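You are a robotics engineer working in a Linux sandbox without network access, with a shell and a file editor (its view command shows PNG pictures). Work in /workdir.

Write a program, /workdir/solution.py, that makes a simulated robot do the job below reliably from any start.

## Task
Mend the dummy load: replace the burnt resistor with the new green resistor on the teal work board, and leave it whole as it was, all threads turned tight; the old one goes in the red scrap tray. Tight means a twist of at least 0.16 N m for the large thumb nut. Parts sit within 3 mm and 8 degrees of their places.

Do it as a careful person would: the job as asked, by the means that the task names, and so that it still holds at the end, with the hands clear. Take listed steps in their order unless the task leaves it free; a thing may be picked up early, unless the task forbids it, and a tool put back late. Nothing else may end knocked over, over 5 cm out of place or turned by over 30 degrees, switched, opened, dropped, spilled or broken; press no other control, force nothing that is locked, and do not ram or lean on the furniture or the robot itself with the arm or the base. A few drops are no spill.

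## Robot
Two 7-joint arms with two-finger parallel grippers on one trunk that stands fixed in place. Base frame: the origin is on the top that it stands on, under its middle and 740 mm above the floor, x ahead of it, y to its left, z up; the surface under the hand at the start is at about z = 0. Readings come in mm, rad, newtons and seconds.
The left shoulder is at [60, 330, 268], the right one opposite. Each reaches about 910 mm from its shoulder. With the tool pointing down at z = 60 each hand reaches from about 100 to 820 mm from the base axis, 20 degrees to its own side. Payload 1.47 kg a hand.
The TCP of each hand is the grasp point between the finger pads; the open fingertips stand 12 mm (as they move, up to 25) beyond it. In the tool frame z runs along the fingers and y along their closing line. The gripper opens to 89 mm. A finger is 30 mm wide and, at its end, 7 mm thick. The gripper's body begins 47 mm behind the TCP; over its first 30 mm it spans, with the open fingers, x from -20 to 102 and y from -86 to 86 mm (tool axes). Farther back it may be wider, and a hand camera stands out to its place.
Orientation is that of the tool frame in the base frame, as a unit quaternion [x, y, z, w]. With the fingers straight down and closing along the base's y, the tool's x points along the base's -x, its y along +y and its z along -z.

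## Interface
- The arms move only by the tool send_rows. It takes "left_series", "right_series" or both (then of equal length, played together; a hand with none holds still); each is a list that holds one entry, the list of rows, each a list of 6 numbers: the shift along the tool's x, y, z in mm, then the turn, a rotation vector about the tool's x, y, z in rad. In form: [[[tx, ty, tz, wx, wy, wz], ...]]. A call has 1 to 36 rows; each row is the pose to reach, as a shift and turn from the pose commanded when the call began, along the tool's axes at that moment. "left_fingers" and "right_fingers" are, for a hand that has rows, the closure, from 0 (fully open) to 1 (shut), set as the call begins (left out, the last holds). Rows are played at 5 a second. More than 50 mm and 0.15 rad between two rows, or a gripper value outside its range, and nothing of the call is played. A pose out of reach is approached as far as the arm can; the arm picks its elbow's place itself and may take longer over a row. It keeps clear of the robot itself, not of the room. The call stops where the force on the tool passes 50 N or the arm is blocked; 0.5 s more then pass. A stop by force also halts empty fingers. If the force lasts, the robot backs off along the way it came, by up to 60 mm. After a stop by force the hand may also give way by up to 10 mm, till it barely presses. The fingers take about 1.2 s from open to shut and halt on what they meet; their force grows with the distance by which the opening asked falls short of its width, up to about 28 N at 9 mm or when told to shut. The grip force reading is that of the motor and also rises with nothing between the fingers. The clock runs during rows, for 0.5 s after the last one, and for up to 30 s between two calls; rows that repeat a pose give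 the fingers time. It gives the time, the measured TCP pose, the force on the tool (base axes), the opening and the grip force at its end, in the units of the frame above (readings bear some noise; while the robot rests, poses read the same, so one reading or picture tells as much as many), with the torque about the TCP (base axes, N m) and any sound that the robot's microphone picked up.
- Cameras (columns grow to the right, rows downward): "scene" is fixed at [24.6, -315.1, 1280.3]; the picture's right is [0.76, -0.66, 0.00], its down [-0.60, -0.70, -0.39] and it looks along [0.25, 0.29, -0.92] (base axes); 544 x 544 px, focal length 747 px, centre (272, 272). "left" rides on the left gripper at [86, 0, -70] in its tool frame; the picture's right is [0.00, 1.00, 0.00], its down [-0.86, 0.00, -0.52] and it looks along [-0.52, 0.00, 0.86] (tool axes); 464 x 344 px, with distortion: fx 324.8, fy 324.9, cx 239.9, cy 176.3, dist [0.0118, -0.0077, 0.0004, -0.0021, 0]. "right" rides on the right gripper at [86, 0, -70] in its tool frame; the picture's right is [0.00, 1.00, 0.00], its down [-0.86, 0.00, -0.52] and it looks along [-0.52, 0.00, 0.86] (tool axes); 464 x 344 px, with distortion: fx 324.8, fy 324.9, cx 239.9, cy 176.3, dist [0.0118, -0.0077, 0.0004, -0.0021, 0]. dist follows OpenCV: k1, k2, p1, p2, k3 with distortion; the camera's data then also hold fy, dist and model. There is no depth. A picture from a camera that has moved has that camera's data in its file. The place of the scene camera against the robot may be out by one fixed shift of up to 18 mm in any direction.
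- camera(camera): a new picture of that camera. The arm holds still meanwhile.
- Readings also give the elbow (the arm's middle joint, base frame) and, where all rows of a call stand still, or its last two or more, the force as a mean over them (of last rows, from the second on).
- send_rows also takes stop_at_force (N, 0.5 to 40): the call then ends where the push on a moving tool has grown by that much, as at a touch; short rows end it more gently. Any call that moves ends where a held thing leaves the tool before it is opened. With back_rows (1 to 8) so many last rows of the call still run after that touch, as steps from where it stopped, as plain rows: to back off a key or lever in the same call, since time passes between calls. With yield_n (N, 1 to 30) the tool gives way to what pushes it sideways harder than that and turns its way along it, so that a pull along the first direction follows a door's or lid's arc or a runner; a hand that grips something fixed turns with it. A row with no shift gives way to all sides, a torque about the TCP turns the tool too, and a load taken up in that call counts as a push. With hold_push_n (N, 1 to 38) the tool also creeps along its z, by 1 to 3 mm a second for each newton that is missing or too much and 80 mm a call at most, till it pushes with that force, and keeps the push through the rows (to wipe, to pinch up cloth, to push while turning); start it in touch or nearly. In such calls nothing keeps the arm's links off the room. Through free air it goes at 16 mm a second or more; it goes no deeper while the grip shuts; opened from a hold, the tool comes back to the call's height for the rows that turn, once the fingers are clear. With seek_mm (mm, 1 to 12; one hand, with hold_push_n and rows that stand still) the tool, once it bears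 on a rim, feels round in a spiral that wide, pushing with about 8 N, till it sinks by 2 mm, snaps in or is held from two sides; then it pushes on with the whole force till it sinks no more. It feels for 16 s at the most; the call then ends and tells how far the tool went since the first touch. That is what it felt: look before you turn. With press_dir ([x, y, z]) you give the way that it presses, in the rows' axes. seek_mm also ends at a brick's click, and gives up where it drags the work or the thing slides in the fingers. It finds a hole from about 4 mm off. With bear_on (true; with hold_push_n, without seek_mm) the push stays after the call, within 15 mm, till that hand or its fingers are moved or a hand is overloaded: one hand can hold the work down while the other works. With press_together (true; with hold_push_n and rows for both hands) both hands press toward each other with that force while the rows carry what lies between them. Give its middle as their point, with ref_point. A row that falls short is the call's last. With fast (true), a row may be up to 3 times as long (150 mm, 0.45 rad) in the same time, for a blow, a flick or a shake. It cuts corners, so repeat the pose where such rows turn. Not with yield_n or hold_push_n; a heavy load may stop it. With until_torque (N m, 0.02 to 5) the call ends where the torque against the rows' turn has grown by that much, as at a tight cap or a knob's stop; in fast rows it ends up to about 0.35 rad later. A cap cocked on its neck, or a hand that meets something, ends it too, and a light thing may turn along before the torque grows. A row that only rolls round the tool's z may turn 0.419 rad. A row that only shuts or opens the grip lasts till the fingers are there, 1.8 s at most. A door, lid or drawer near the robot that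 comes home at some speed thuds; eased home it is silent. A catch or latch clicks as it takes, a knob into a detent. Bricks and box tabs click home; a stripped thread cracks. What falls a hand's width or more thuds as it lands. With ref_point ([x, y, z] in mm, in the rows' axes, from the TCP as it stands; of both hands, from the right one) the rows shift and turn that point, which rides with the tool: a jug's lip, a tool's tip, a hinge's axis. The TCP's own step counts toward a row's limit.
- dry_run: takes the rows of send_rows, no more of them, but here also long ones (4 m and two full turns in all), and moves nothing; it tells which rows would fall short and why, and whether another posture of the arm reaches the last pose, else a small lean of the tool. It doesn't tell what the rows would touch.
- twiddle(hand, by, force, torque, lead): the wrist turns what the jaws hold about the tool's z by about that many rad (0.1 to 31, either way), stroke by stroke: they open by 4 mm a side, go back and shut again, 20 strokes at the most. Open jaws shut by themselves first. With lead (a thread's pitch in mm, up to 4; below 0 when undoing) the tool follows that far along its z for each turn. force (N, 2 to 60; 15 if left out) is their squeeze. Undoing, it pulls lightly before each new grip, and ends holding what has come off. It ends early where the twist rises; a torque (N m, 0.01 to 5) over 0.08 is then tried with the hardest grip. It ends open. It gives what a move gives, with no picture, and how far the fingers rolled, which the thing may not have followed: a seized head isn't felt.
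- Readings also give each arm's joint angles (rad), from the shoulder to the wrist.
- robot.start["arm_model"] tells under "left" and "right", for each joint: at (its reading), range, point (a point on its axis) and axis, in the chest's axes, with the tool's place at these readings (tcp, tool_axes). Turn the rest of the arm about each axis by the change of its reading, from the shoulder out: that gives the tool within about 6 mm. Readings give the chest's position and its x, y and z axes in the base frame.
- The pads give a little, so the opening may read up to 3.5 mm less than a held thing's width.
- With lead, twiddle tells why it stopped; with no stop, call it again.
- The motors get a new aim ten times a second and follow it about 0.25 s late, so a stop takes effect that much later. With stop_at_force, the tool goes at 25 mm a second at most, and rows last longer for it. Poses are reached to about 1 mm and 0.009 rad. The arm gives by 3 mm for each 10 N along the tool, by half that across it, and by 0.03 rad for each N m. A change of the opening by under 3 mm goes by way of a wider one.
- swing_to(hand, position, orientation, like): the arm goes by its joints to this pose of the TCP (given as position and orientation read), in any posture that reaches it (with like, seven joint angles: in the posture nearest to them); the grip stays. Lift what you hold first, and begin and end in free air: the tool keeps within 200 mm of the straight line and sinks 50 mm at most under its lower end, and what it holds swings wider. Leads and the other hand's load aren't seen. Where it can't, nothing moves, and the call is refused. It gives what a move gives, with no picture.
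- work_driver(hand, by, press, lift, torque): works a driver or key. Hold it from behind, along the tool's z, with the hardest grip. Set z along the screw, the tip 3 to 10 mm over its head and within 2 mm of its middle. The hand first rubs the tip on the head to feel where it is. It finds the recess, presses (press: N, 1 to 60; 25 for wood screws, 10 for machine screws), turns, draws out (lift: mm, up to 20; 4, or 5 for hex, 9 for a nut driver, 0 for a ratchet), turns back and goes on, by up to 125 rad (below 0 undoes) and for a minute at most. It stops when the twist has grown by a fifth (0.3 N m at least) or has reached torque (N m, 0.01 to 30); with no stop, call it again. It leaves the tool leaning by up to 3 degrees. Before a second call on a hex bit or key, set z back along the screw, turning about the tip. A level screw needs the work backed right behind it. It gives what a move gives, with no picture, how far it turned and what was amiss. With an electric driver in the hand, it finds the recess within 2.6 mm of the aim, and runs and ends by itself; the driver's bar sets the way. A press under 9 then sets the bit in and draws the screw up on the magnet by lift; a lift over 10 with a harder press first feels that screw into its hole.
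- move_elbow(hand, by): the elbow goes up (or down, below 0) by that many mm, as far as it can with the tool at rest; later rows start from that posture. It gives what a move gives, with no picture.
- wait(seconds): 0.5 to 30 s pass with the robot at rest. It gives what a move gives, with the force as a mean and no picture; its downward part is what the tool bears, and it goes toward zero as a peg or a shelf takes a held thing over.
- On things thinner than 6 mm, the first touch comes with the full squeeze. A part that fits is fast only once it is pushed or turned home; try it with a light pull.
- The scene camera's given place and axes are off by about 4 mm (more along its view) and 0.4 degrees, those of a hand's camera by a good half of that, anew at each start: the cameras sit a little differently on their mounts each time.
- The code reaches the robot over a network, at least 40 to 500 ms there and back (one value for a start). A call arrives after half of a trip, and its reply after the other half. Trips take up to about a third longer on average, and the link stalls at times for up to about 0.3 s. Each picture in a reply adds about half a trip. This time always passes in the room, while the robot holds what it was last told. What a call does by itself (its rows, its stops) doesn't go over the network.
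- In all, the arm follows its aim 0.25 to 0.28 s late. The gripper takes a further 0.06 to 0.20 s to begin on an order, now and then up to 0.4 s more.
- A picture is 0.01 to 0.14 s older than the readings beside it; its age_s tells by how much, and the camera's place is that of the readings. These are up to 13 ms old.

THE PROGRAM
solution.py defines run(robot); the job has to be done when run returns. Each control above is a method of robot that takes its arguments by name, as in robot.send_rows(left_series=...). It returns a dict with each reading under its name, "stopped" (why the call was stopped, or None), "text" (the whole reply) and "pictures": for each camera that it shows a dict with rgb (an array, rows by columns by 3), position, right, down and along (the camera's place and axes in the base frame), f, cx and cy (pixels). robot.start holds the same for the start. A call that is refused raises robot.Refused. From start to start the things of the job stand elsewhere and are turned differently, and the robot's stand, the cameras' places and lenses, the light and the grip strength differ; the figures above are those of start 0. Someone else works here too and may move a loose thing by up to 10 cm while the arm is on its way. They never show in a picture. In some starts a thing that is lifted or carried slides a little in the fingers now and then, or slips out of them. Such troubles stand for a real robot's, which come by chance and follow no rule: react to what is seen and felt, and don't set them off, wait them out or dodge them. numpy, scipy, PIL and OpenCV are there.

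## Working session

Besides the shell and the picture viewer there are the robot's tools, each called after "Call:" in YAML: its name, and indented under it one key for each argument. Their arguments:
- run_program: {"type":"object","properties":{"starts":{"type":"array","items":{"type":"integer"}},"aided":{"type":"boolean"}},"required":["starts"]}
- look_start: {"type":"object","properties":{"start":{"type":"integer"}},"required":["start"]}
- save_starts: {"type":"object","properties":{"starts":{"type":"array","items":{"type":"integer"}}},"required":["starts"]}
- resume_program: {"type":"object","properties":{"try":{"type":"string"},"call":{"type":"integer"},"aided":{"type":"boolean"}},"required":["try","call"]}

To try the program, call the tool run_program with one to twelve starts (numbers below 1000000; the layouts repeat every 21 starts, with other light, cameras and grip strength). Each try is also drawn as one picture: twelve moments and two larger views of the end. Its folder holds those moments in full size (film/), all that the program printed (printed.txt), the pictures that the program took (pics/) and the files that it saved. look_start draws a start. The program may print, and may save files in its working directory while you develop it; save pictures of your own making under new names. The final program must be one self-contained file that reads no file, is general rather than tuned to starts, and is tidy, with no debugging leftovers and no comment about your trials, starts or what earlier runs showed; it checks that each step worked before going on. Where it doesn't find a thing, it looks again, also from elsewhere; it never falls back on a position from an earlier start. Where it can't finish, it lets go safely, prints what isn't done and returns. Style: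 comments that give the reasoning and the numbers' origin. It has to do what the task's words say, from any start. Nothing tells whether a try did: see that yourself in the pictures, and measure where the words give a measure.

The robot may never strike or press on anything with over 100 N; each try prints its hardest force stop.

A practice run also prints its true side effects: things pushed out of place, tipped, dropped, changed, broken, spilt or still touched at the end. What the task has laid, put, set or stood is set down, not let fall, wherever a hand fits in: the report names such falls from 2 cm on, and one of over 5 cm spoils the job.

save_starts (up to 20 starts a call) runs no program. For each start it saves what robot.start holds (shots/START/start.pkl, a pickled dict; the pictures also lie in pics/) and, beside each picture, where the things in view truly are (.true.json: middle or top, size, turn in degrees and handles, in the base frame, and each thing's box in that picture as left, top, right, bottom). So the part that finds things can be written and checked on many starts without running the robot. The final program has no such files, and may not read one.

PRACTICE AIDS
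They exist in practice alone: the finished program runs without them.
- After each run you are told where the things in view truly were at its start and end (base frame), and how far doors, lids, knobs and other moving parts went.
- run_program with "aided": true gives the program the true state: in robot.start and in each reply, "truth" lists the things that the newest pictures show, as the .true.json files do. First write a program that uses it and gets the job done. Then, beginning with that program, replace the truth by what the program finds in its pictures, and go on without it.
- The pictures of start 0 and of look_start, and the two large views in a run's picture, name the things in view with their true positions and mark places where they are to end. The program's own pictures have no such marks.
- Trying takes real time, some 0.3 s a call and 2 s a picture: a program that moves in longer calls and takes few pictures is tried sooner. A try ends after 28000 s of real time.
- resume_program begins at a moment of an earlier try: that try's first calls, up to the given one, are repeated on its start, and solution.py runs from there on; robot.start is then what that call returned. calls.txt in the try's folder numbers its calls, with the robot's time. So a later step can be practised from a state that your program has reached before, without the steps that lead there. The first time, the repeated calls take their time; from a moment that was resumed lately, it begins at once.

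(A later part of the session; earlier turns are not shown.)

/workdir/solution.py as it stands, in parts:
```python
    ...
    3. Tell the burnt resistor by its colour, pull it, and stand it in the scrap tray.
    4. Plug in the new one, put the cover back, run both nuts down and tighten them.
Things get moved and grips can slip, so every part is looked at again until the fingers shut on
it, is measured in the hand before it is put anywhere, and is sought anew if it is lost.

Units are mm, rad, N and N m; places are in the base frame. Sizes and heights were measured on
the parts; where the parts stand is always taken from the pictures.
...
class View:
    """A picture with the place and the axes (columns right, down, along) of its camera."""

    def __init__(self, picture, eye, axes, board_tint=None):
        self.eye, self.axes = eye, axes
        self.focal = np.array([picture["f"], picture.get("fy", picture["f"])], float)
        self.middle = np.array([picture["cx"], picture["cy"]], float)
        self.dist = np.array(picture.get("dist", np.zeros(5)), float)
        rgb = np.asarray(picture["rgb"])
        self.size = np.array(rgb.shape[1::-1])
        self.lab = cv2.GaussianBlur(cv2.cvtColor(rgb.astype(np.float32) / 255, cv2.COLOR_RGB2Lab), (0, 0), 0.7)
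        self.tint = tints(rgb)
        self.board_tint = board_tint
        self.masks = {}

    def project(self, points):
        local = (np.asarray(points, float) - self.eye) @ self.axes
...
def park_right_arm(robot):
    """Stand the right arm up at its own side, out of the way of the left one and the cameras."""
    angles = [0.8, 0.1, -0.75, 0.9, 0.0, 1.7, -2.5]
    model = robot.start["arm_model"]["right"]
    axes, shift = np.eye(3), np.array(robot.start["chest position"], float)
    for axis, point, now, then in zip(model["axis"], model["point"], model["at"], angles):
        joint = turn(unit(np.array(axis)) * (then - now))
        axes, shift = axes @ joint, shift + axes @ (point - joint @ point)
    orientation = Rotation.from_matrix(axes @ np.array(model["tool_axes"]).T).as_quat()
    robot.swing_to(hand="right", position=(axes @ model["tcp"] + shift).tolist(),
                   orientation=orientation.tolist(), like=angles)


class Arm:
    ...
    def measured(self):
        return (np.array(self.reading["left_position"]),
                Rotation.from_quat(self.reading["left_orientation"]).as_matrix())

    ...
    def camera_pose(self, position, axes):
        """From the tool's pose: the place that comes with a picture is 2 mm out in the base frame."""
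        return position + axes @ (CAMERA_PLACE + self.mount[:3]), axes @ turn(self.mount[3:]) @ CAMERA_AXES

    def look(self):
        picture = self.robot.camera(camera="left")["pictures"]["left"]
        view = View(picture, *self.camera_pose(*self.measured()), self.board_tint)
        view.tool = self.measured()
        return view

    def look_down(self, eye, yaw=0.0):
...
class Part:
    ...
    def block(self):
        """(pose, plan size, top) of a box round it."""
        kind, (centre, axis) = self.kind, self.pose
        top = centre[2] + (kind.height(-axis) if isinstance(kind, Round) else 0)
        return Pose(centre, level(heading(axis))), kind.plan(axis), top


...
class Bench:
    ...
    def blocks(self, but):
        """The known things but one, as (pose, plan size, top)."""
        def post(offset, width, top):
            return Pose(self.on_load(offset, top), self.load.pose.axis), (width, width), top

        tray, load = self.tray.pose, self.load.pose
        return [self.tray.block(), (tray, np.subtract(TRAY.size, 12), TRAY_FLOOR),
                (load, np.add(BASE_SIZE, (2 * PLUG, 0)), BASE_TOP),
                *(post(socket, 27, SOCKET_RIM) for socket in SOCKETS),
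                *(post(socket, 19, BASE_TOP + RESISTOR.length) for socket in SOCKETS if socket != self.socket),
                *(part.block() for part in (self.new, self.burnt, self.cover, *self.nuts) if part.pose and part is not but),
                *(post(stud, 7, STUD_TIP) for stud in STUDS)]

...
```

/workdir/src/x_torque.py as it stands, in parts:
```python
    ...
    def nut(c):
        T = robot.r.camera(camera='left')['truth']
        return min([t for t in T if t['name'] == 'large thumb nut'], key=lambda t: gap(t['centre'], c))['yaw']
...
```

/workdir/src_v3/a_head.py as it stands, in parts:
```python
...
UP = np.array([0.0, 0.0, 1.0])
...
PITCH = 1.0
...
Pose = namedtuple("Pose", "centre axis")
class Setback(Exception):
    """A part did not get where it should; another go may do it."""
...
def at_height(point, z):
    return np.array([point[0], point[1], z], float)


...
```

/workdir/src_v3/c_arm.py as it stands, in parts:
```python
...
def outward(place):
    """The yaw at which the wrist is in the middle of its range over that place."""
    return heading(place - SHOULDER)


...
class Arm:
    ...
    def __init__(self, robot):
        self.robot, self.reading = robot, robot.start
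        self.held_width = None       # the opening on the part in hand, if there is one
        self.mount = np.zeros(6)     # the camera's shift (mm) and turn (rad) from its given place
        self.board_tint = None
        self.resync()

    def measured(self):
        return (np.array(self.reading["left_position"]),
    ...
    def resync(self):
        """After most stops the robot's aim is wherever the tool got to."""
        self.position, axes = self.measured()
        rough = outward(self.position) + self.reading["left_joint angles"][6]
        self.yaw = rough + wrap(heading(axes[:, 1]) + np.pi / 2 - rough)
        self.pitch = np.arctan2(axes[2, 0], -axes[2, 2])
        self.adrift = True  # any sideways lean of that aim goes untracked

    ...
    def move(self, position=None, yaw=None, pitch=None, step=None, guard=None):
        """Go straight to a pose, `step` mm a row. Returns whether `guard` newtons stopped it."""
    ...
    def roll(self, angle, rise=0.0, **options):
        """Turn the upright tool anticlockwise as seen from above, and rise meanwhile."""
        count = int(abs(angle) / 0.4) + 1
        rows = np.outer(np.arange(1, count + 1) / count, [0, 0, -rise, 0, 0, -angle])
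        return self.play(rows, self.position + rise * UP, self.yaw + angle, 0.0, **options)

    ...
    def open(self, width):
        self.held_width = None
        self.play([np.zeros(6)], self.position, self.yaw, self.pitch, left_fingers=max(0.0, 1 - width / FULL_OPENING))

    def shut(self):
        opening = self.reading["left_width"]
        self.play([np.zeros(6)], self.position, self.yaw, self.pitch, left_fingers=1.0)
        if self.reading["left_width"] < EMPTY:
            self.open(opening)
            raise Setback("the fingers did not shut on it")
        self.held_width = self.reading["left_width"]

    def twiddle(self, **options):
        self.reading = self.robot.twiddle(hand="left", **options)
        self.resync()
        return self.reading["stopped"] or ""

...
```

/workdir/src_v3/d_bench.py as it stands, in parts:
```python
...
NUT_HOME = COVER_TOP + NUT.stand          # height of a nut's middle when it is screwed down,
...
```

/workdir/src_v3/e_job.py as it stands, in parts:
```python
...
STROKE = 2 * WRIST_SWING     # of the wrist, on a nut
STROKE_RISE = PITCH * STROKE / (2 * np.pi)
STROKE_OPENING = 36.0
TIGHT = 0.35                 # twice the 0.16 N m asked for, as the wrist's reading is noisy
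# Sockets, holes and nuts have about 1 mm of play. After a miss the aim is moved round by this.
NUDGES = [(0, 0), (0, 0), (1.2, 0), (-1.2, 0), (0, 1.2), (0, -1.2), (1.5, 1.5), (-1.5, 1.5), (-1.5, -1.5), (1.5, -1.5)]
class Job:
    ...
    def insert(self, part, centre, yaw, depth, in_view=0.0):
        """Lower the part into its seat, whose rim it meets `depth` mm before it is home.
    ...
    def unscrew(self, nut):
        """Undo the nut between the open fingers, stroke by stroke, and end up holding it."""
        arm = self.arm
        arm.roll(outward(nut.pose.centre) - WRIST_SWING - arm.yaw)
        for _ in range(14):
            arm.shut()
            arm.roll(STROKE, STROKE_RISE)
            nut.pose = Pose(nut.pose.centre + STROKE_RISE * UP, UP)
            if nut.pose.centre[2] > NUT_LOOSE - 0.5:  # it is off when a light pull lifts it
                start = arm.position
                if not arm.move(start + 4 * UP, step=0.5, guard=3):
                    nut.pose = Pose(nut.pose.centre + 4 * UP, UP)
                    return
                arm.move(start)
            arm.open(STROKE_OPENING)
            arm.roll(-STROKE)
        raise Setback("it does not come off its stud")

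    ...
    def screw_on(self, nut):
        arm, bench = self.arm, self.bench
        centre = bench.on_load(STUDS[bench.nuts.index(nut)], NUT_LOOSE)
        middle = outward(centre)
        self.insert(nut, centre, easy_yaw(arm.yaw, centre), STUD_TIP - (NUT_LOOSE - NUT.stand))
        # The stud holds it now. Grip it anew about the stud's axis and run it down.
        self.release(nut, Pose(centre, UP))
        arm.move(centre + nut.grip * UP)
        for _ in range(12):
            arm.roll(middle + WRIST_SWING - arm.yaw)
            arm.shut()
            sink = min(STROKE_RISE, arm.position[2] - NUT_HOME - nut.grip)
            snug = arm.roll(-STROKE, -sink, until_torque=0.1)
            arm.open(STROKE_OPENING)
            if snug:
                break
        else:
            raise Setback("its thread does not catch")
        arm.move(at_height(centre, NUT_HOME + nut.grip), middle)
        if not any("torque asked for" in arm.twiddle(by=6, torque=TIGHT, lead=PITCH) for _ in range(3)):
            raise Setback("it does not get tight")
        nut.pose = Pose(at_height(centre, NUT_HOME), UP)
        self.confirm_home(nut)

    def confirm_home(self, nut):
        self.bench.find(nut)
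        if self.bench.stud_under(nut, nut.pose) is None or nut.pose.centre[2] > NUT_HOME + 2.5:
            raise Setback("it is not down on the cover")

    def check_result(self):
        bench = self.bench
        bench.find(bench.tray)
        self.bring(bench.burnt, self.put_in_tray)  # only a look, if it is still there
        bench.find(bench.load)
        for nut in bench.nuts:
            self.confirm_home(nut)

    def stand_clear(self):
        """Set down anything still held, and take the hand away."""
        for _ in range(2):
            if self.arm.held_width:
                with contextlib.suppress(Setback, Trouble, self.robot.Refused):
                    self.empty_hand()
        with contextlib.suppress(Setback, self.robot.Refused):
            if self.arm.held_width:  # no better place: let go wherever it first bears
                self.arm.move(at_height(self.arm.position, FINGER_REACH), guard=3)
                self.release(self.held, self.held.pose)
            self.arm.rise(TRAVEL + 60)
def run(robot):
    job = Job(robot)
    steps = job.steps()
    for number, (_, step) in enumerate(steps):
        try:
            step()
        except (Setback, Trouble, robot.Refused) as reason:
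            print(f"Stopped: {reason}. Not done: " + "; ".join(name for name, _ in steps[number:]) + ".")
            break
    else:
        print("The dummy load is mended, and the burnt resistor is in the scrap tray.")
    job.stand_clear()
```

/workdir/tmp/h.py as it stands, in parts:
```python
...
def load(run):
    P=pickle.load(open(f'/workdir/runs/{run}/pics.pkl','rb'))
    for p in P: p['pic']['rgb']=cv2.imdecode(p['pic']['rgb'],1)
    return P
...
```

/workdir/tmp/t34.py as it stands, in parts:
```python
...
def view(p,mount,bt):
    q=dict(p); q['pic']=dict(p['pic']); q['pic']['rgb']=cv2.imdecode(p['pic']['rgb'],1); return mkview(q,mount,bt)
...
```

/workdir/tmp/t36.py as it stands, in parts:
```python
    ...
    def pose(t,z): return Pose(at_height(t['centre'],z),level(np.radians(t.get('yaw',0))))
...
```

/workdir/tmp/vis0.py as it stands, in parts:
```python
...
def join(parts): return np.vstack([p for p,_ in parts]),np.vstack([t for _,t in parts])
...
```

```bash
cd /workdir; cat runs/0*/log.txt | grep -o -i "'[^']*sound[^']*'" | sort | uniq -c; grep -n -B14 -A3 "insert new resistor" runs/020_start49/log.txt | cut -c1-330; sed -n 217,221p runs/020_start49/log.txt | cut -c1-200; python3 - <<'E'
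import pickle,glob
for d in sorted(glob.glob('runs/020*')):
    P=pickle.load(open(d+'/pics.pkl','rb'))
    p=[p for p in P if p['tag'].startswith('plug_in>find')][-1]
    q=[p for p in P if p['tag'].startswith('scrap_burnt')][0]
    print(d,[(t['centre'],t.get('tilt'),t['foot_top_z']) for t in p['truth'] if t['name']=='green resistor'],[(t['centre'],t['foot_top_z']) for t in q['truth'] if t['name']=='burnt resistor'])
E
```

```text
261-#239 t432.1 send_rows {'left_fingers': 1.0} p [446.9 -40.2  76. ] yaw -0 q3 0.1 q7 0.8 F [-0.2 -0.4 -0.4] Tz 0.0 w 19.9 
262-#240 t434.0 send_rows {'stop_at_force': 15} p [446.7 -39.6 101. ] yaw -0 q3 0.1 q7 0.8 F [ 0.2 -0.5  0. ] Tz 0.0 w 19.9 
263-#241 t436.0 send_rows {} p [447.4 -40.  218.1] yaw -0 q3 0.2 q7 0.8 F [-0.7  0.  -0.3] Tz 0.01 w 19.9 
264-== t436 pick_up new resistor
265-#242 t439.3 send_rows {} p [446.4 -39.8 217.5] yaw -90 q3 0.3 q7 -0.8 F [-0.5  0.6 -0.4] Tz -0.01 w 19.9 
266-#243 t440.4 send_rows {} p [444.7 -38.3 217. ] yaw -90 q3 0.3 q7 -0.8 F [ 0.6 -1.  -0.5] Tz 0.0 w 19.9 
267-#244 t442.1 send_rows {} p [365.  -37.5 218.5] yaw -90 q3 0.4 q7 -0.7 F [-0.8 -0.3 -0.6] Tz 0.02 w 19.9 
268-PIC 31 plug_in>insert>measure_grip
269-  grip [ 0.5  0.1 33.9] err [-0.2 -0.   0.6] tilt 1
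270-#246 t444.5 send_rows {'stop_at_force': 6} p [365.1 -37.  191.8] yaw -90 q3 0.4 q7 -0.7 F [ 0.2 -0.3 -0.6] Tz -0.04 w 19.9 
271-PIC 32 plug_in>insert>measure_grip
272-  grip [ 0.6  0.  33.7] err [ 0.  -0.7  1.1] tilt 1
273-#248 t448.9 send_rows {'stop_at_force': 6} p [363.2 -37.  115.5] yaw -90 q3 0.4 q7 -0.6 F [-0.4  1.1  0. ] Tz 0.02 w 19.9 
274-#249 t451.2 send_rows {'stop_at_force': 6.5} p [364.2 -38.3  99.9] yaw -90 q3 0.4 q7 -0.6 F [-0.6  0.3  0.8] Tz 0.01 w 19.9 ["stopped in row 8 (left hand): the force on the tool changed by as much as was asked; the commanded pose now lies on the row's line, as far along as the tool got"]
275:== t451 insert new resistor
276-#250 t452.5 send_rows {'left_fingers': 0.62} p [364.2 -38.2  99.8] yaw -90 q3 0.4 q7 -0.6 F [ 0.3 -0.4  0.3] Tz -0.02 w 33.4 
277-#251 t454.2 send_rows {} p [363.2 -37.4 213.8] yaw -90 q3 0.4 q7 -0.7 F [ 0.6 -0.4  0.1] Tz -0.02 w 33.4 
278-#252 t457.6 send_rows {} p [364.3 -14.3 216.5] yaw 0 q3 0.4 q7 0.8 F [ 0.   1.2 -0.1] Tz -0.02 w 33.4 
== t378 reach_for burnt resistor
#203 t379.5 send_rows {'left_fingers': 1.0} p [363.9 -37.6 100.2] yaw -90 q3 0.3 q7 -0.6 F [-0.7  0.7 -0.4] Tz 0.01 w 19.2 
#204 t381.4 send_rows {'stop_at_force': 15} p [363.6 -38.  124.5] yaw -90 q3 0.3 q7 -0.6 F [ 0.2  0.4 -0.6] Tz 0.0 w 19.2 
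#205 t383.4 send_rows {} p [364.6 -38.9 216.3] yaw -90 q3 0.3 q7 -0.7 F [-0.2 -0.9 -1.3] Tz 0.01 w 19.2 
== t383 pick_up burnt resistor
runs/020_start42 [([364.0, 148.0, 65.0], 0, [33.0, 97.0]), ([364.0, 110.0, 65.0], 0, [33.0, 97.0]), ([364.0, 63.0, 65.0], 0, [33.0, 97.0]), ([364.0, 24.0, 65.0], 0, [33.0, 97.0])] [([364.0, 62.0, 65.0], [33.0, 97.0])]
runs/020_start43 [([364.0, 98.0, 65.0], 0, [33.0, 97.0]), ([364.0, 60.0, 65.0], 0, [33.0, 97.0]), ([364.0, 12.0, 65.0], 0, [33.0, 97.0]), ([364.0, -26.0, 65.0], 0, [33.0, 97.0])] [([364.0, 12.0, 65.0], [33.0, 97.0])]
runs/020_start44 [([364.0, 198.0, 65.0], 0, [33.0, 97.0]), ([364.0, 160.0, 65.0], 0, [33.0, 97.0]), ([364.0, 112.0, 65.0], 0, [33.0, 97.0]), ([364.0, 74.0, 65.0], 0, [33.0, 97.0])] [([364.0, 112.0, 65.0], [33.0, 97.0])]
runs/020_start45 [([364.0, 198.0, 65.0], 0, [33.0, 97.0]), ([364.0, 160.0, 65.0], 0, [33.0, 97.0]), ([364.0, 112.0, 65.0], 0, [33.0, 97.0]), ([364.0, 74.0, 65.0], 0, [33.0, 97.0])] [([364.0, 112.0, 65.0], [33.0, 97.0])]
runs/020_start46 [([364.0, 98.0, 65.0], 0, [33.0, 97.0]), ([364.0, 60.0, 65.0], 0, [33.0, 97.0]), ([363.0, 12.0, 65.0], 0, [33.0, 97.0]), ([364.0, -26.0, 65.0], 0, [33.0, 97.0])] [([364.0, 12.0, 65.0], [33.0, 97.0])]
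runs/020_start47 [([364.0, 98.0, 65.0], 0, [33.0, 97.0]), ([364.0, 60.0, 65.0], 0, [33.0, 97.0]), ([364.0, 12.0, 65.0], 0, [33.0, 97.0]), ([364.0, -26.0, 65.0], 0, [33.0, 97.0])] [([364.0, 12.0, 65.0], [33.0, 97.0])]
runs/020_start48 [([364.0, 98.0, 65.0], 0, [33.0, 97.0]), ([364.0, 60.0, 65.0], 0, [33.0, 97.0]), ([364.0, 13.0, 65.0], 0, [33.0, 97.0]), ([364.0, -26.0, 65.0], 0, [33.0, 97.0])] [([364.0, 12.0, 65.0], [33.0, 97.0])]
runs/020_start49 [([364.0, 48.0, 65.0], 0, [33.0, 97.0]), ([364.0, 10.0, 65.0], 0, [33.0, 97.0]), ([364.0, -38.0, 65.0], 0, [33.0, 97.0]), ([364.0, -76.0, 65.0], 0, [33.0, 97.0])] [([364.0, -38.0, 65.0], [33.0, 97.0])]
runs/020_start50 [([364.0, 98.0, 65.0], 0, [33.0, 97.0]), ([364.0, 60.0, 65.0], 0, [33.0, 97.0]), ([364.0, 12.0, 65.0], 0, [33.0, 97.0]), ([364.0, -26.0, 65.0], 0, [33.0, 97.0])] [([364.0, 12.0, 65.0], [33.0, 97.0])]
runs/020_start51 [([364.0, 98.0, 65.0], 0, [33.0, 97.0]), ([364.0, 60.0, 65.0], 0, [33.0, 97.0]), ([364.0, 12.0, 65.0], 0, [33.0, 97.0]), ([364.0, -26.0, 65.0], 0, [33.0, 97.0])] [([364.0, 12.0, 65.0], [33.0, 97.0])]
runs/020_start52 [([314.0, 98.0, 65.0], 0, [33.0, 97.0]), ([314.0, 60.0, 65.0], 0, [33.0, 97.0]), ([314.0, 12.0, 65.0], 0, [33.0, 97.0]), ([314.0, -26.0, 65.0], 0, [33.0, 97.0])] [([314.0, 12.0, 65.0], [33.0, 97.0])]
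runs/020_start53 [([314.0, 98.0, 65.0], 0, [33.0, 97.0]), ([314.0, 60.0, 65.0], 0, [33.0, 97.0]), ([314.0, 12.0, 65.0], 0, [33.0, 97.0]), ([314.0, -26.0, 65.0], 0, [33.0, 97.0])] [([314.0, 12.0, 65.0], [33.0, 97.0])]
```

View /workdir/start0/pics/000_scene.png

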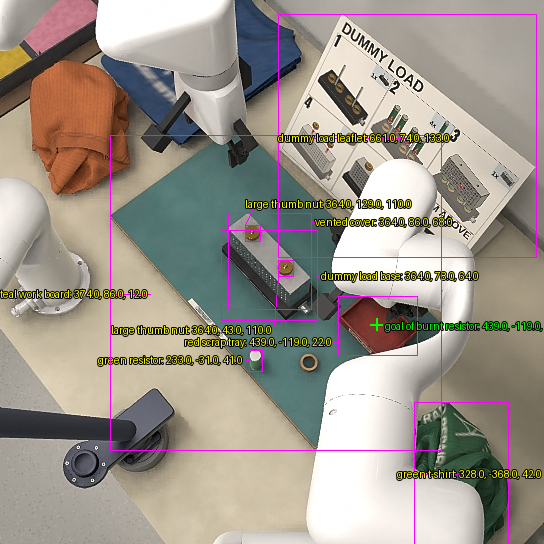

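```bash
cd /workdir; cat tmp/ed.py; python3 - <<'E'
p='/workdir/src/e_job.py'; s=open(p).read()
def sub(a,b):
    global s
    assert s.count(a)==1,a
    s=s.replace(a,b)
sub('''TIGHT = 0.35                 # twice the 0.16 N m asked for, as the wrist's reading is noisy
''','''TIGHT = 0.27                 # the 0.16 N m asked for, and three times the noise of the wrist's reading
''')
sub('''        arm.move(at_height(centre, NUT_HOME + nut.grip), middle)
        if not any("torque asked for" in arm.twiddle(by=6, torque=TIGHT, lead=PITCH) for _ in range(3)):
            raise Setback("it does not get tight")
        nut.pose = Pose(at_height(centre, NUT_HOME), UP)
        self.confirm_home(nut)
''','''        nut.pose = Pose(at_height(centre, NUT_HOME), UP)
        for _ in range(4):
            arm.move(nut.pose.centre + nut.grip * UP, middle)
            arm.twiddle(by=6, torque=TIGHT, lead=PITCH)
            if self.bears_twist(nut):
                self.confirm_home(nut)
                return
        raise Setback("it does not get tight")

    def bears_twist(self, nut):
        """Turn on in small steps; returns whether the wrist has read a tight nut six times.

        The fingers' jolts on the nut's eight flats can end a twiddle early, so its word is not
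        enough. They ride over a tight nut, with a peak of twist just past each flat.
        """
        arm, steps, step, proofs = self.arm, 64, 0.05, 0  # that is four flats
        arm.move(nut.pose.centre + nut.grip * UP, outward(nut.pose.centre) + steps * step / 2)
        arm.shut()
        for _ in range(steps):
            arm.roll(-step)
            proofs += arm.reading["left_wrist_torque"][2] > TIGHT
            if proofs == 6:
                break
        arm.open(STROKE_OPENING)
        return proofs == 6
''')
open(p,'w').write(s)
p='/workdir/src/c_arm.py'; s=open(p).read()
sub('''        self.resync()
        return self.reading["stopped"] or ""
''','''        self.resync()
''')
open(p,'w').write(s)
E
awk 'length>120{print FILENAME": "FNR": "length}' src/[a-e]_*.py; python3 - <<'E'
import ast,re
src=''.join(open('/workdir/src/'+f).read() for f in ['a_head.py','b_vision.py','c_arm.py','d_bench.py','e_job.py'])
t=ast.parse(src)
names=set()
for n in ast.walk(t):
    if isinstance(n,(ast.FunctionDef,ast.ClassDef)): names.add(n.name)
    if isinstance(n,ast.Name) and isinstance(n.ctx,ast.Store): names.add(n.id)
    if isinstance(n,ast.Attribute) and isinstance(n.ctx,ast.Store): names.add(n.attr)
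    if isinstance(n,ast.arg): names.add(n.arg)
print([n for n in names if len(re.findall(r'\b'+n+r'\b',src))<2])
E
```

```text
def sub(path, old, new, count=1):
    s=open(path).read()
    assert s.count(old)>=1, (path, old[:60])
    assert count!=1 or s.count(old)==1, (path, 'many', old[:60])
    open(path,'w').write(s.replace(old,new))
def between(path, start, end, new):
    s=open(path).read(); a=s.index(start); b=s.index(end,a) if end else len(s)
    open(path,'w').write(s[:a]+new+s[b:])
A,B,C,D,J=['/workdir/src/'+f for f in 'a_head.py b_vision.py c_arm.py d_bench.py e_job.py'.split()]
src/d_bench.py: 374: 124
[]
```

```bash
cd /workdir; grep -n -A26 "pick_up burnt" runs/020_start53/log.txt | cut -c1-230 | head -50; for f in runs/01[89]*/printed.txt; do echo $f $(head -3 $f | cut -c1-100); done
```

```text
349:== t529 pick_up burnt resistor
350-#314 t530.4 send_rows {} p [394.7  11.9 217.4] yaw -90 q3 0.1 q7 -0.8 F [ 0.4 -0.2 -0.3] Tz 0.01 w 19.1 
351-#315 t532.3 send_rows {} p [ 342.3 -127.3  217.2] yaw -90 q3 0.3 q7 -0.5 F [-1.8 -1.6  0.4] Tz 0.0 w 0.1 ['heard: thud', 'stopped in row 7 (left hand): the held thing left the tool; the commanded pose is now the measured one']
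352-#316 t533.8 wait {'seconds': 1.0} p [ 346.5 -124.3  217.5] yaw -90 q3 0.2 q7 -0.5 F [0.2 0.7 0.8] Tz -0.02 w 0.1 
353-  !! put_in_tray Setback('it slipped out of the fingers')
354-#317 t534.6 swing_to {'hand': 'left'} p [ 341.9 -127.9  217.4] yaw -90 q3 0.3 q7 -0.5 F [-0.3  0.9  0.5] Tz 0.02 w 0.1 
355-#318 t537.2 send_rows {} p [359.9 128.9 327.7] yaw -34 q3 0.1 q7 -0.0 F [-0.8  0.2 -0.1] Tz 0.01 w 0.1 
356-#319 t538.0 swing_to {'hand': 'left'} p [359.7 130.2 327.6] yaw -34 q3 0.0 q7 -0.0 F [ 0.3 -0.1 -0.7] Tz 0.0 w 0.1 
357-#320 t540.0 send_rows {} p [313.9  36.5 214.6] yaw -0 q3 0.3 q7 0.8 F [-0.3 -0.6  0.7] Tz 0.0 w 0.1 
358-PIC 43 scrap_burnt>find>find>confirm
359-  cand dummy load [('0.93/0.80', [314.0, 36.1, 33.0], [0.0, 1.0, 0.0]), ('0.93/0.79', [313.9, 36.1, 33.0], [-0.0, -1.0, 0.0]), ('0.53/0.07', [37.3, 47.6, 24.0], [-1.0, -0.02, 0.0])] err [ -0.    8.1 -31. ] tilt 0
360-#322 t541.8 send_rows {} p [276.5  12.4 224.7] yaw 0 q3 0.6 q7 1.3 F [ 0.1 -0.4 -0.3] Tz 0.01 w 0.1 
361-PIC 44 scrap_burnt>find>look_down
362-  cand burnt resistor [('1.00/0.88', [426.6, -8.1, 18.3], [1.0, -0.0, 0.0]), ('1.00/0.88', [426.6, -8.1, 18.3], [-1.0, 0.0, 0.0]), ('0.71/0.73', [423.9, -7.4, 33.1], [-0.87, 0.03, 0.5])] err [ 0.6 -0.1 -0.7] tilt 90
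363-#325 t544.9 send_rows {} p [427.3  -7.5 214.9] yaw 0 q3 0.4 q7 0.8 F [0.5 0.8 0.6] Tz -0.03 w 0.1 
364-PIC 45 scrap_burnt>find>confirm
365-  cand burnt resistor [('1.06/0.91', [425.9, -7.9, 18.3], [1.0, -0.0, 0.0]), ('1.06/0.91', [425.9, -7.8, 18.3], [1.0, -0.0, 0.0]), ('1.06/0.91', [425.9, -7.8, 18.3], [-1.0, 0.0, 0.0])] err [-0.1  0.1 -0.7] tilt 90
366-#329 t547.8 send_rows {'left_fingers': np.float64(0.54)} p [427.   -7.6 215. ] yaw 0 q3 0.4 q7 0.8 F [-1.2 -0.5 -0.1] Tz -0.03 w 39.9 
367-#330 t549.0 send_rows {} p [404.5  -8.  215.1] yaw 0 q3 0.4 q7 1.0 F [-0.7 -0.3 -0.1] Tz 0.0 w 39.9 
368-#331 t555.9 send_rows {'stop_at_force': 6} p [404.8  -7.6  64.4] yaw 0 q3 0.3 q7 1.3 F [-0.1 -0.1  0.8] Tz -0.04 w 39.9 
369-PIC 46 scrap_burnt>pick_up>reach_for>stays
370-  cand burnt resistor [('0.90/0.73', [425.0, -7.2, 16.6], [1.0, 0.01, -0.08]), ('0.90/0.73', [425.0, -7.2, 16.6], [-1.0, -0.01, 0.08]), ('0.90/0.72', [425.0, -7.2, 16.6], [1.0, 0.01, -0.08])] err [-1.   0.8 -2.4] tilt 90
371-#333 t558.4 send_rows {'stop_at_force': 6} p [403.4  -7.7  37.6] yaw 0 q3 0.3 q7 1.4 F [ 0.  -1.2  0.9] Tz -0.01 w 39.9 
372-PIC 47 scrap_burnt>pick_up>reach_for>stays
373-  cand burnt resistor [('0.91/0.57', [424.7, -7.5, 16.6], [1.0, 0.02, -0.08]), ('1.20/0.38', [424.6, -7.7, 18.3], [1.0, 0.01, 0.0]), ('1.20/0.38', [424.6, -7.7, 18.3], [-1.0, -0.01, 0.0])] err [-1.3  0.5 -2.4] tilt 90
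374-  grasp burnt resistor [424.7  -7.5  16.6] [1.0, 0.02, -0.08] off [-21.7   0.1  20.7] yaw -0 pitch 15 w 19 False err [-1.3  0.5 -2.4] tilt 90
375-== t558 reach_for burnt resistor
--
379:== t564 pick_up burnt resistor
380-#338 t565.5 send_rows {} p [403.4  -7.3 211.8] yaw -0 q3 0.4 q7 0.8 F [-0.5 -0.6 -0.4] Tz -0.03 w 19.6 
381-#339 t567.9 send_rows {} p [ 325.  -180.1  212.4] yaw -0 q3 0.5 q7 1.2 F [-0.1  0.5 -0.2] Tz 0.02 w 19.6 
382-#340 t569.2 send_rows {} p [ 325.4 -179.9  212.2] yaw 23 q3 0.4 q7 1.6 F [ 0.1 -0.1 -0.2] Tz 0.0 w 19.6 
383-#342 t570.3 send_rows {} p [ 325.5 -179.8  215. ] yaw 23 q3 0.4 q7 1.6 F [0.9 0.1 0.5] Tz 0.01 w 19.6 
384-PIC 48 scrap_burnt>put_in_tray>find>confirm
385-  cand scrap tray [('0.97/0.96', [325.9, -179.7, 35.0], [0.92, 0.39, 0.0]), ('0.95/0.86', [328.2, -178.7, 35.0], [0.92, 0.39, 0.0])] err [-0.1  0.3  0. ] tilt 0
386-#344 t571.4 send_rows {} p [ 325.1 -179.8  212.1] yaw 23 q3 0.4 q7 1.6 F [-0.3  0.3 -0.7] Tz 0.0 w 19.6 
387-#345 t572.4 send_rows {} p [ 326.2 -179.6  211.9] yaw 23 q3 0.4 q7 1.6 F [-0.1  0.1  0.1] Tz -0.01 w 19.6 
388-#346 t577.6 send_rows {'stop_at_force': 4} p [ 311.8 -185.5  100.8] yaw 23 q3 0.4 q7 1.7 F [ 0.1 -0.5 -0.7] Tz 0.0 w 19.6 
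389-PIC 49 scrap_burnt>put_in_tray>stays
390-  cand scrap tray [('1.00/0.86', [325.9, -179.7, 35.0], [0.92, 0.39, 0.0]), ('0.97/0.83', [327.9, -178.9, 35.0], [0.92, 0.39, 0.0])] err [-0.1  0.3  0. ] tilt 0
391-#348 t580.0 send_rows {'stop_at_force': 4} p [ 311.6 -184.9   65.3] yaw 23 q3 0.3 q7 1.7 F [-0.3 -0.5 -0.1] Tz -0.01 w 19.6 
392-#349 t581.8 send_rows {'stop_at_force': 3} p [ 311.8 -185.4   54.4] yaw 23 q3 0.3 q7 1.7 F [-0.2  0.5  1. ] Tz -0.03 w 19.6 ["stopped in row 6 (left hand): the force on the tool changed by as much as was asked; the commanded p
393-#350 t582.9 send_rows {'left_fingers': 0.62} p [ 311.8 -185.4   54.3] yaw 23 q3 0.3 q7 1.7 F [-0.4  0.7  0.7] Tz -0.01 w 33.3 
394-#352 t584.8 send_rows {} p [ 311.7 -185.   215.1] yaw 23 q3 0.4 q7 1.6 F [-0.1 -0.8 -0.1] Tz 0.01 w 33.3 
395-#353 t586.0 send_rows {} p [ 325.9 -179.2  215. ] yaw 23 q3 0.4 q7 1.6 F [0.4 0.  0.8] Tz 0.0 w 33.3 
396-PIC 50 scrap_burnt>put_in_tray>find>confirm
397-  cand scrap tray [('1.03/1.00', [326.1, -179.8, 35.0], [0.92, 0.39, 0.0]), ('1.03/1.00', [326.1, -179.8, 35.0], [0.92, 0.39, 0.0])] err [0.1 0.2 0. ] tilt 0
398-#356 t587.5 send_rows {} p [ 325.7 -179.2  215. ] yaw 23 q3 0.4 q7 1.6 F [-0.1  0.4 -0.7] Tz -0.01 w 33.3 
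399-PIC 51 scrap_burnt>put_in_tray>find>confirm
400-  cand burnt resistor [('1.11/0.61', [329.1, -178.1, 22.3], [0.91, 0.4, 0.0]), ('1.11/0.61', [329.1, -178.1, 22.3], [-0.91, -0.4, 0.0]), ('0.97/0.46', [338.6, -174.2, 45.0], [0.0, 0.0, 1.0])] err [-0.9 -0.1 -0.7] tilt 90
runs/018_start1/printed.txt all done wall 769 sim 566 pics 57
runs/018_start23/printed.txt FAILED the burnt resistor is nowhere to be seen wall 621 sim 422 pics 38
runs/018_start25/printed.txt all done wall 1152 sim 926 pics 77
runs/018_start28/printed.txt FAILED the scrap tray is nowhere to be seen wall 707 sim 505 pics 54
runs/018_start3/printed.txt all done wall 639 sim 426 pics 35
runs/018_start30/printed.txt FAILED the scrap tray is nowhere to be seen wall 706 sim 516 pics 50
runs/018_start5/printed.txt all done wall 525 sim 368 pics 28
runs/018_start7/printed.txt all done wall 1195 sim 976 pics 75
runs/019_start12/printed.txt all done wall 584 sim 416 pics 35
runs/019_start14/printed.txt all done wall 624 sim 422 pics 35
runs/019_start23/printed.txt all done wall 933 sim 677 pics 62
runs/019_start25/printed.txt FAILED the burnt resistor is nowhere to be seen wall 602 sim 469 pics 41
runs/019_start28/printed.txt all done wall 615 sim 438 pics 34
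runs/019_start30/printed.txt all done wall 652 sim 506 pics 41
runs/019_start7/printed.txt FAILED the burnt resistor is nowhere to be seen wall 596 sim 432 pics 40
runs/019_start9/printed.txt all done wall 730 sim 536 pics 42
```

```bash
cd /workdir; python3 - <<'E'
import sys; sys.path.insert(0,'tmp')
from ed import *
sub(A,'''Things get moved and grips can slip, so every part is looked at again until the fingers shut on
it, is measured in the hand before it is put anywhere, and is sought anew if it is lost.
''','''Things get moved and grips can slip, so every part is looked at again until the fingers shut on
it, and is measured in the hand before it is fitted. One that is lost is sought anew, and stood
up if it has fallen over.
''')
sub(A,"run both nuts down and tighten them.","run both nuts down and measure them tight.")
sub(D,'''        tray, load = self.tray.pose, self.load.pose
        return [''','''        tray, load, loose = self.tray.pose, self.load.pose, (self.new, self.burnt, self.cover, *self.nuts)
        return [''')
sub(D,"*(part.block() for part in (self.new, self.burnt, self.cover, *self.nuts) if part.pose and part is not but),","*(part.block() for part in loose if part.pose and part is not but),")
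sub(B,'''    """A picture with the place and the axes (columns right, down, along) of its camera."""

    def __init__(self, picture, eye, axes, board_tint=None):
        self.eye, self.axes = eye, axes
''','''    """A picture with the place and the axes (columns right, down, along) of its camera.

    For one from the hand, `tool` is the place and the axes of the tool.
    """

    def __init__(self, picture, eye, axes, board_tint=None, tool=None):
        self.eye, self.axes, self.tool = eye, axes, tool
''')
sub(C,'''        view = View(picture, *self.camera_pose(*self.measured()), self.board_tint)
        view.tool = self.measured()
        return view
''','''        tool = self.measured()
        return View(picture, *self.camera_pose(*tool), self.board_tint, tool)
''')
sub(C,'''    angles = [0.8, 0.1, -0.75, 0.9, 0.0, 1.7, -2.5]
''','''    angles = [0.8, 0.1, -0.75, 0.9, 0.0, 1.7, -2.5]  # these hold its hand some 600 mm over the table
''')
sub(J,'''        except (Setback, Trouble, robot.Refused) as reason:
''','''        except Exception as reason:  # whatever it is, the hand must not be left in the work
''')
sub(J,'''STROKE_OPENING = 36.0
''','''STROKE_OPENING = 36.0        # 5 mm on each side of a nut
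''')
sub(J,'''            snug = arm.roll(-STROKE, -sink, until_torque=0.1)
''','''            snug = arm.roll(-STROKE, -sink, until_torque=0.1)  # running free it takes under 0.05
''')
sub(J,'''        for _ in range(14):
            arm.shut()
''','''        for _ in range(14):  # the thread's six turns take eight strokes
            arm.shut()
''')
E
sed -i 's/^TIGHT = 0.27 .*/TIGHT = 0.27                 # the 0.16 N m asked for, and three times the noise of the wrist'"'"'s reading/' src/e_job.py; ./build.sh z_dev.py; grep -n "TIGHT" solution.py
```

```text
1689 ../solution.py
1266:TIGHT = 0.27                 # the 0.16 N m asked for, and three times the noise of the wrist's reading
1556:            arm.twiddle(by=6, torque=TIGHT, lead=PITCH)
1573:            proofs += arm.reading["left_wrist_torque"][2] > TIGHT
```

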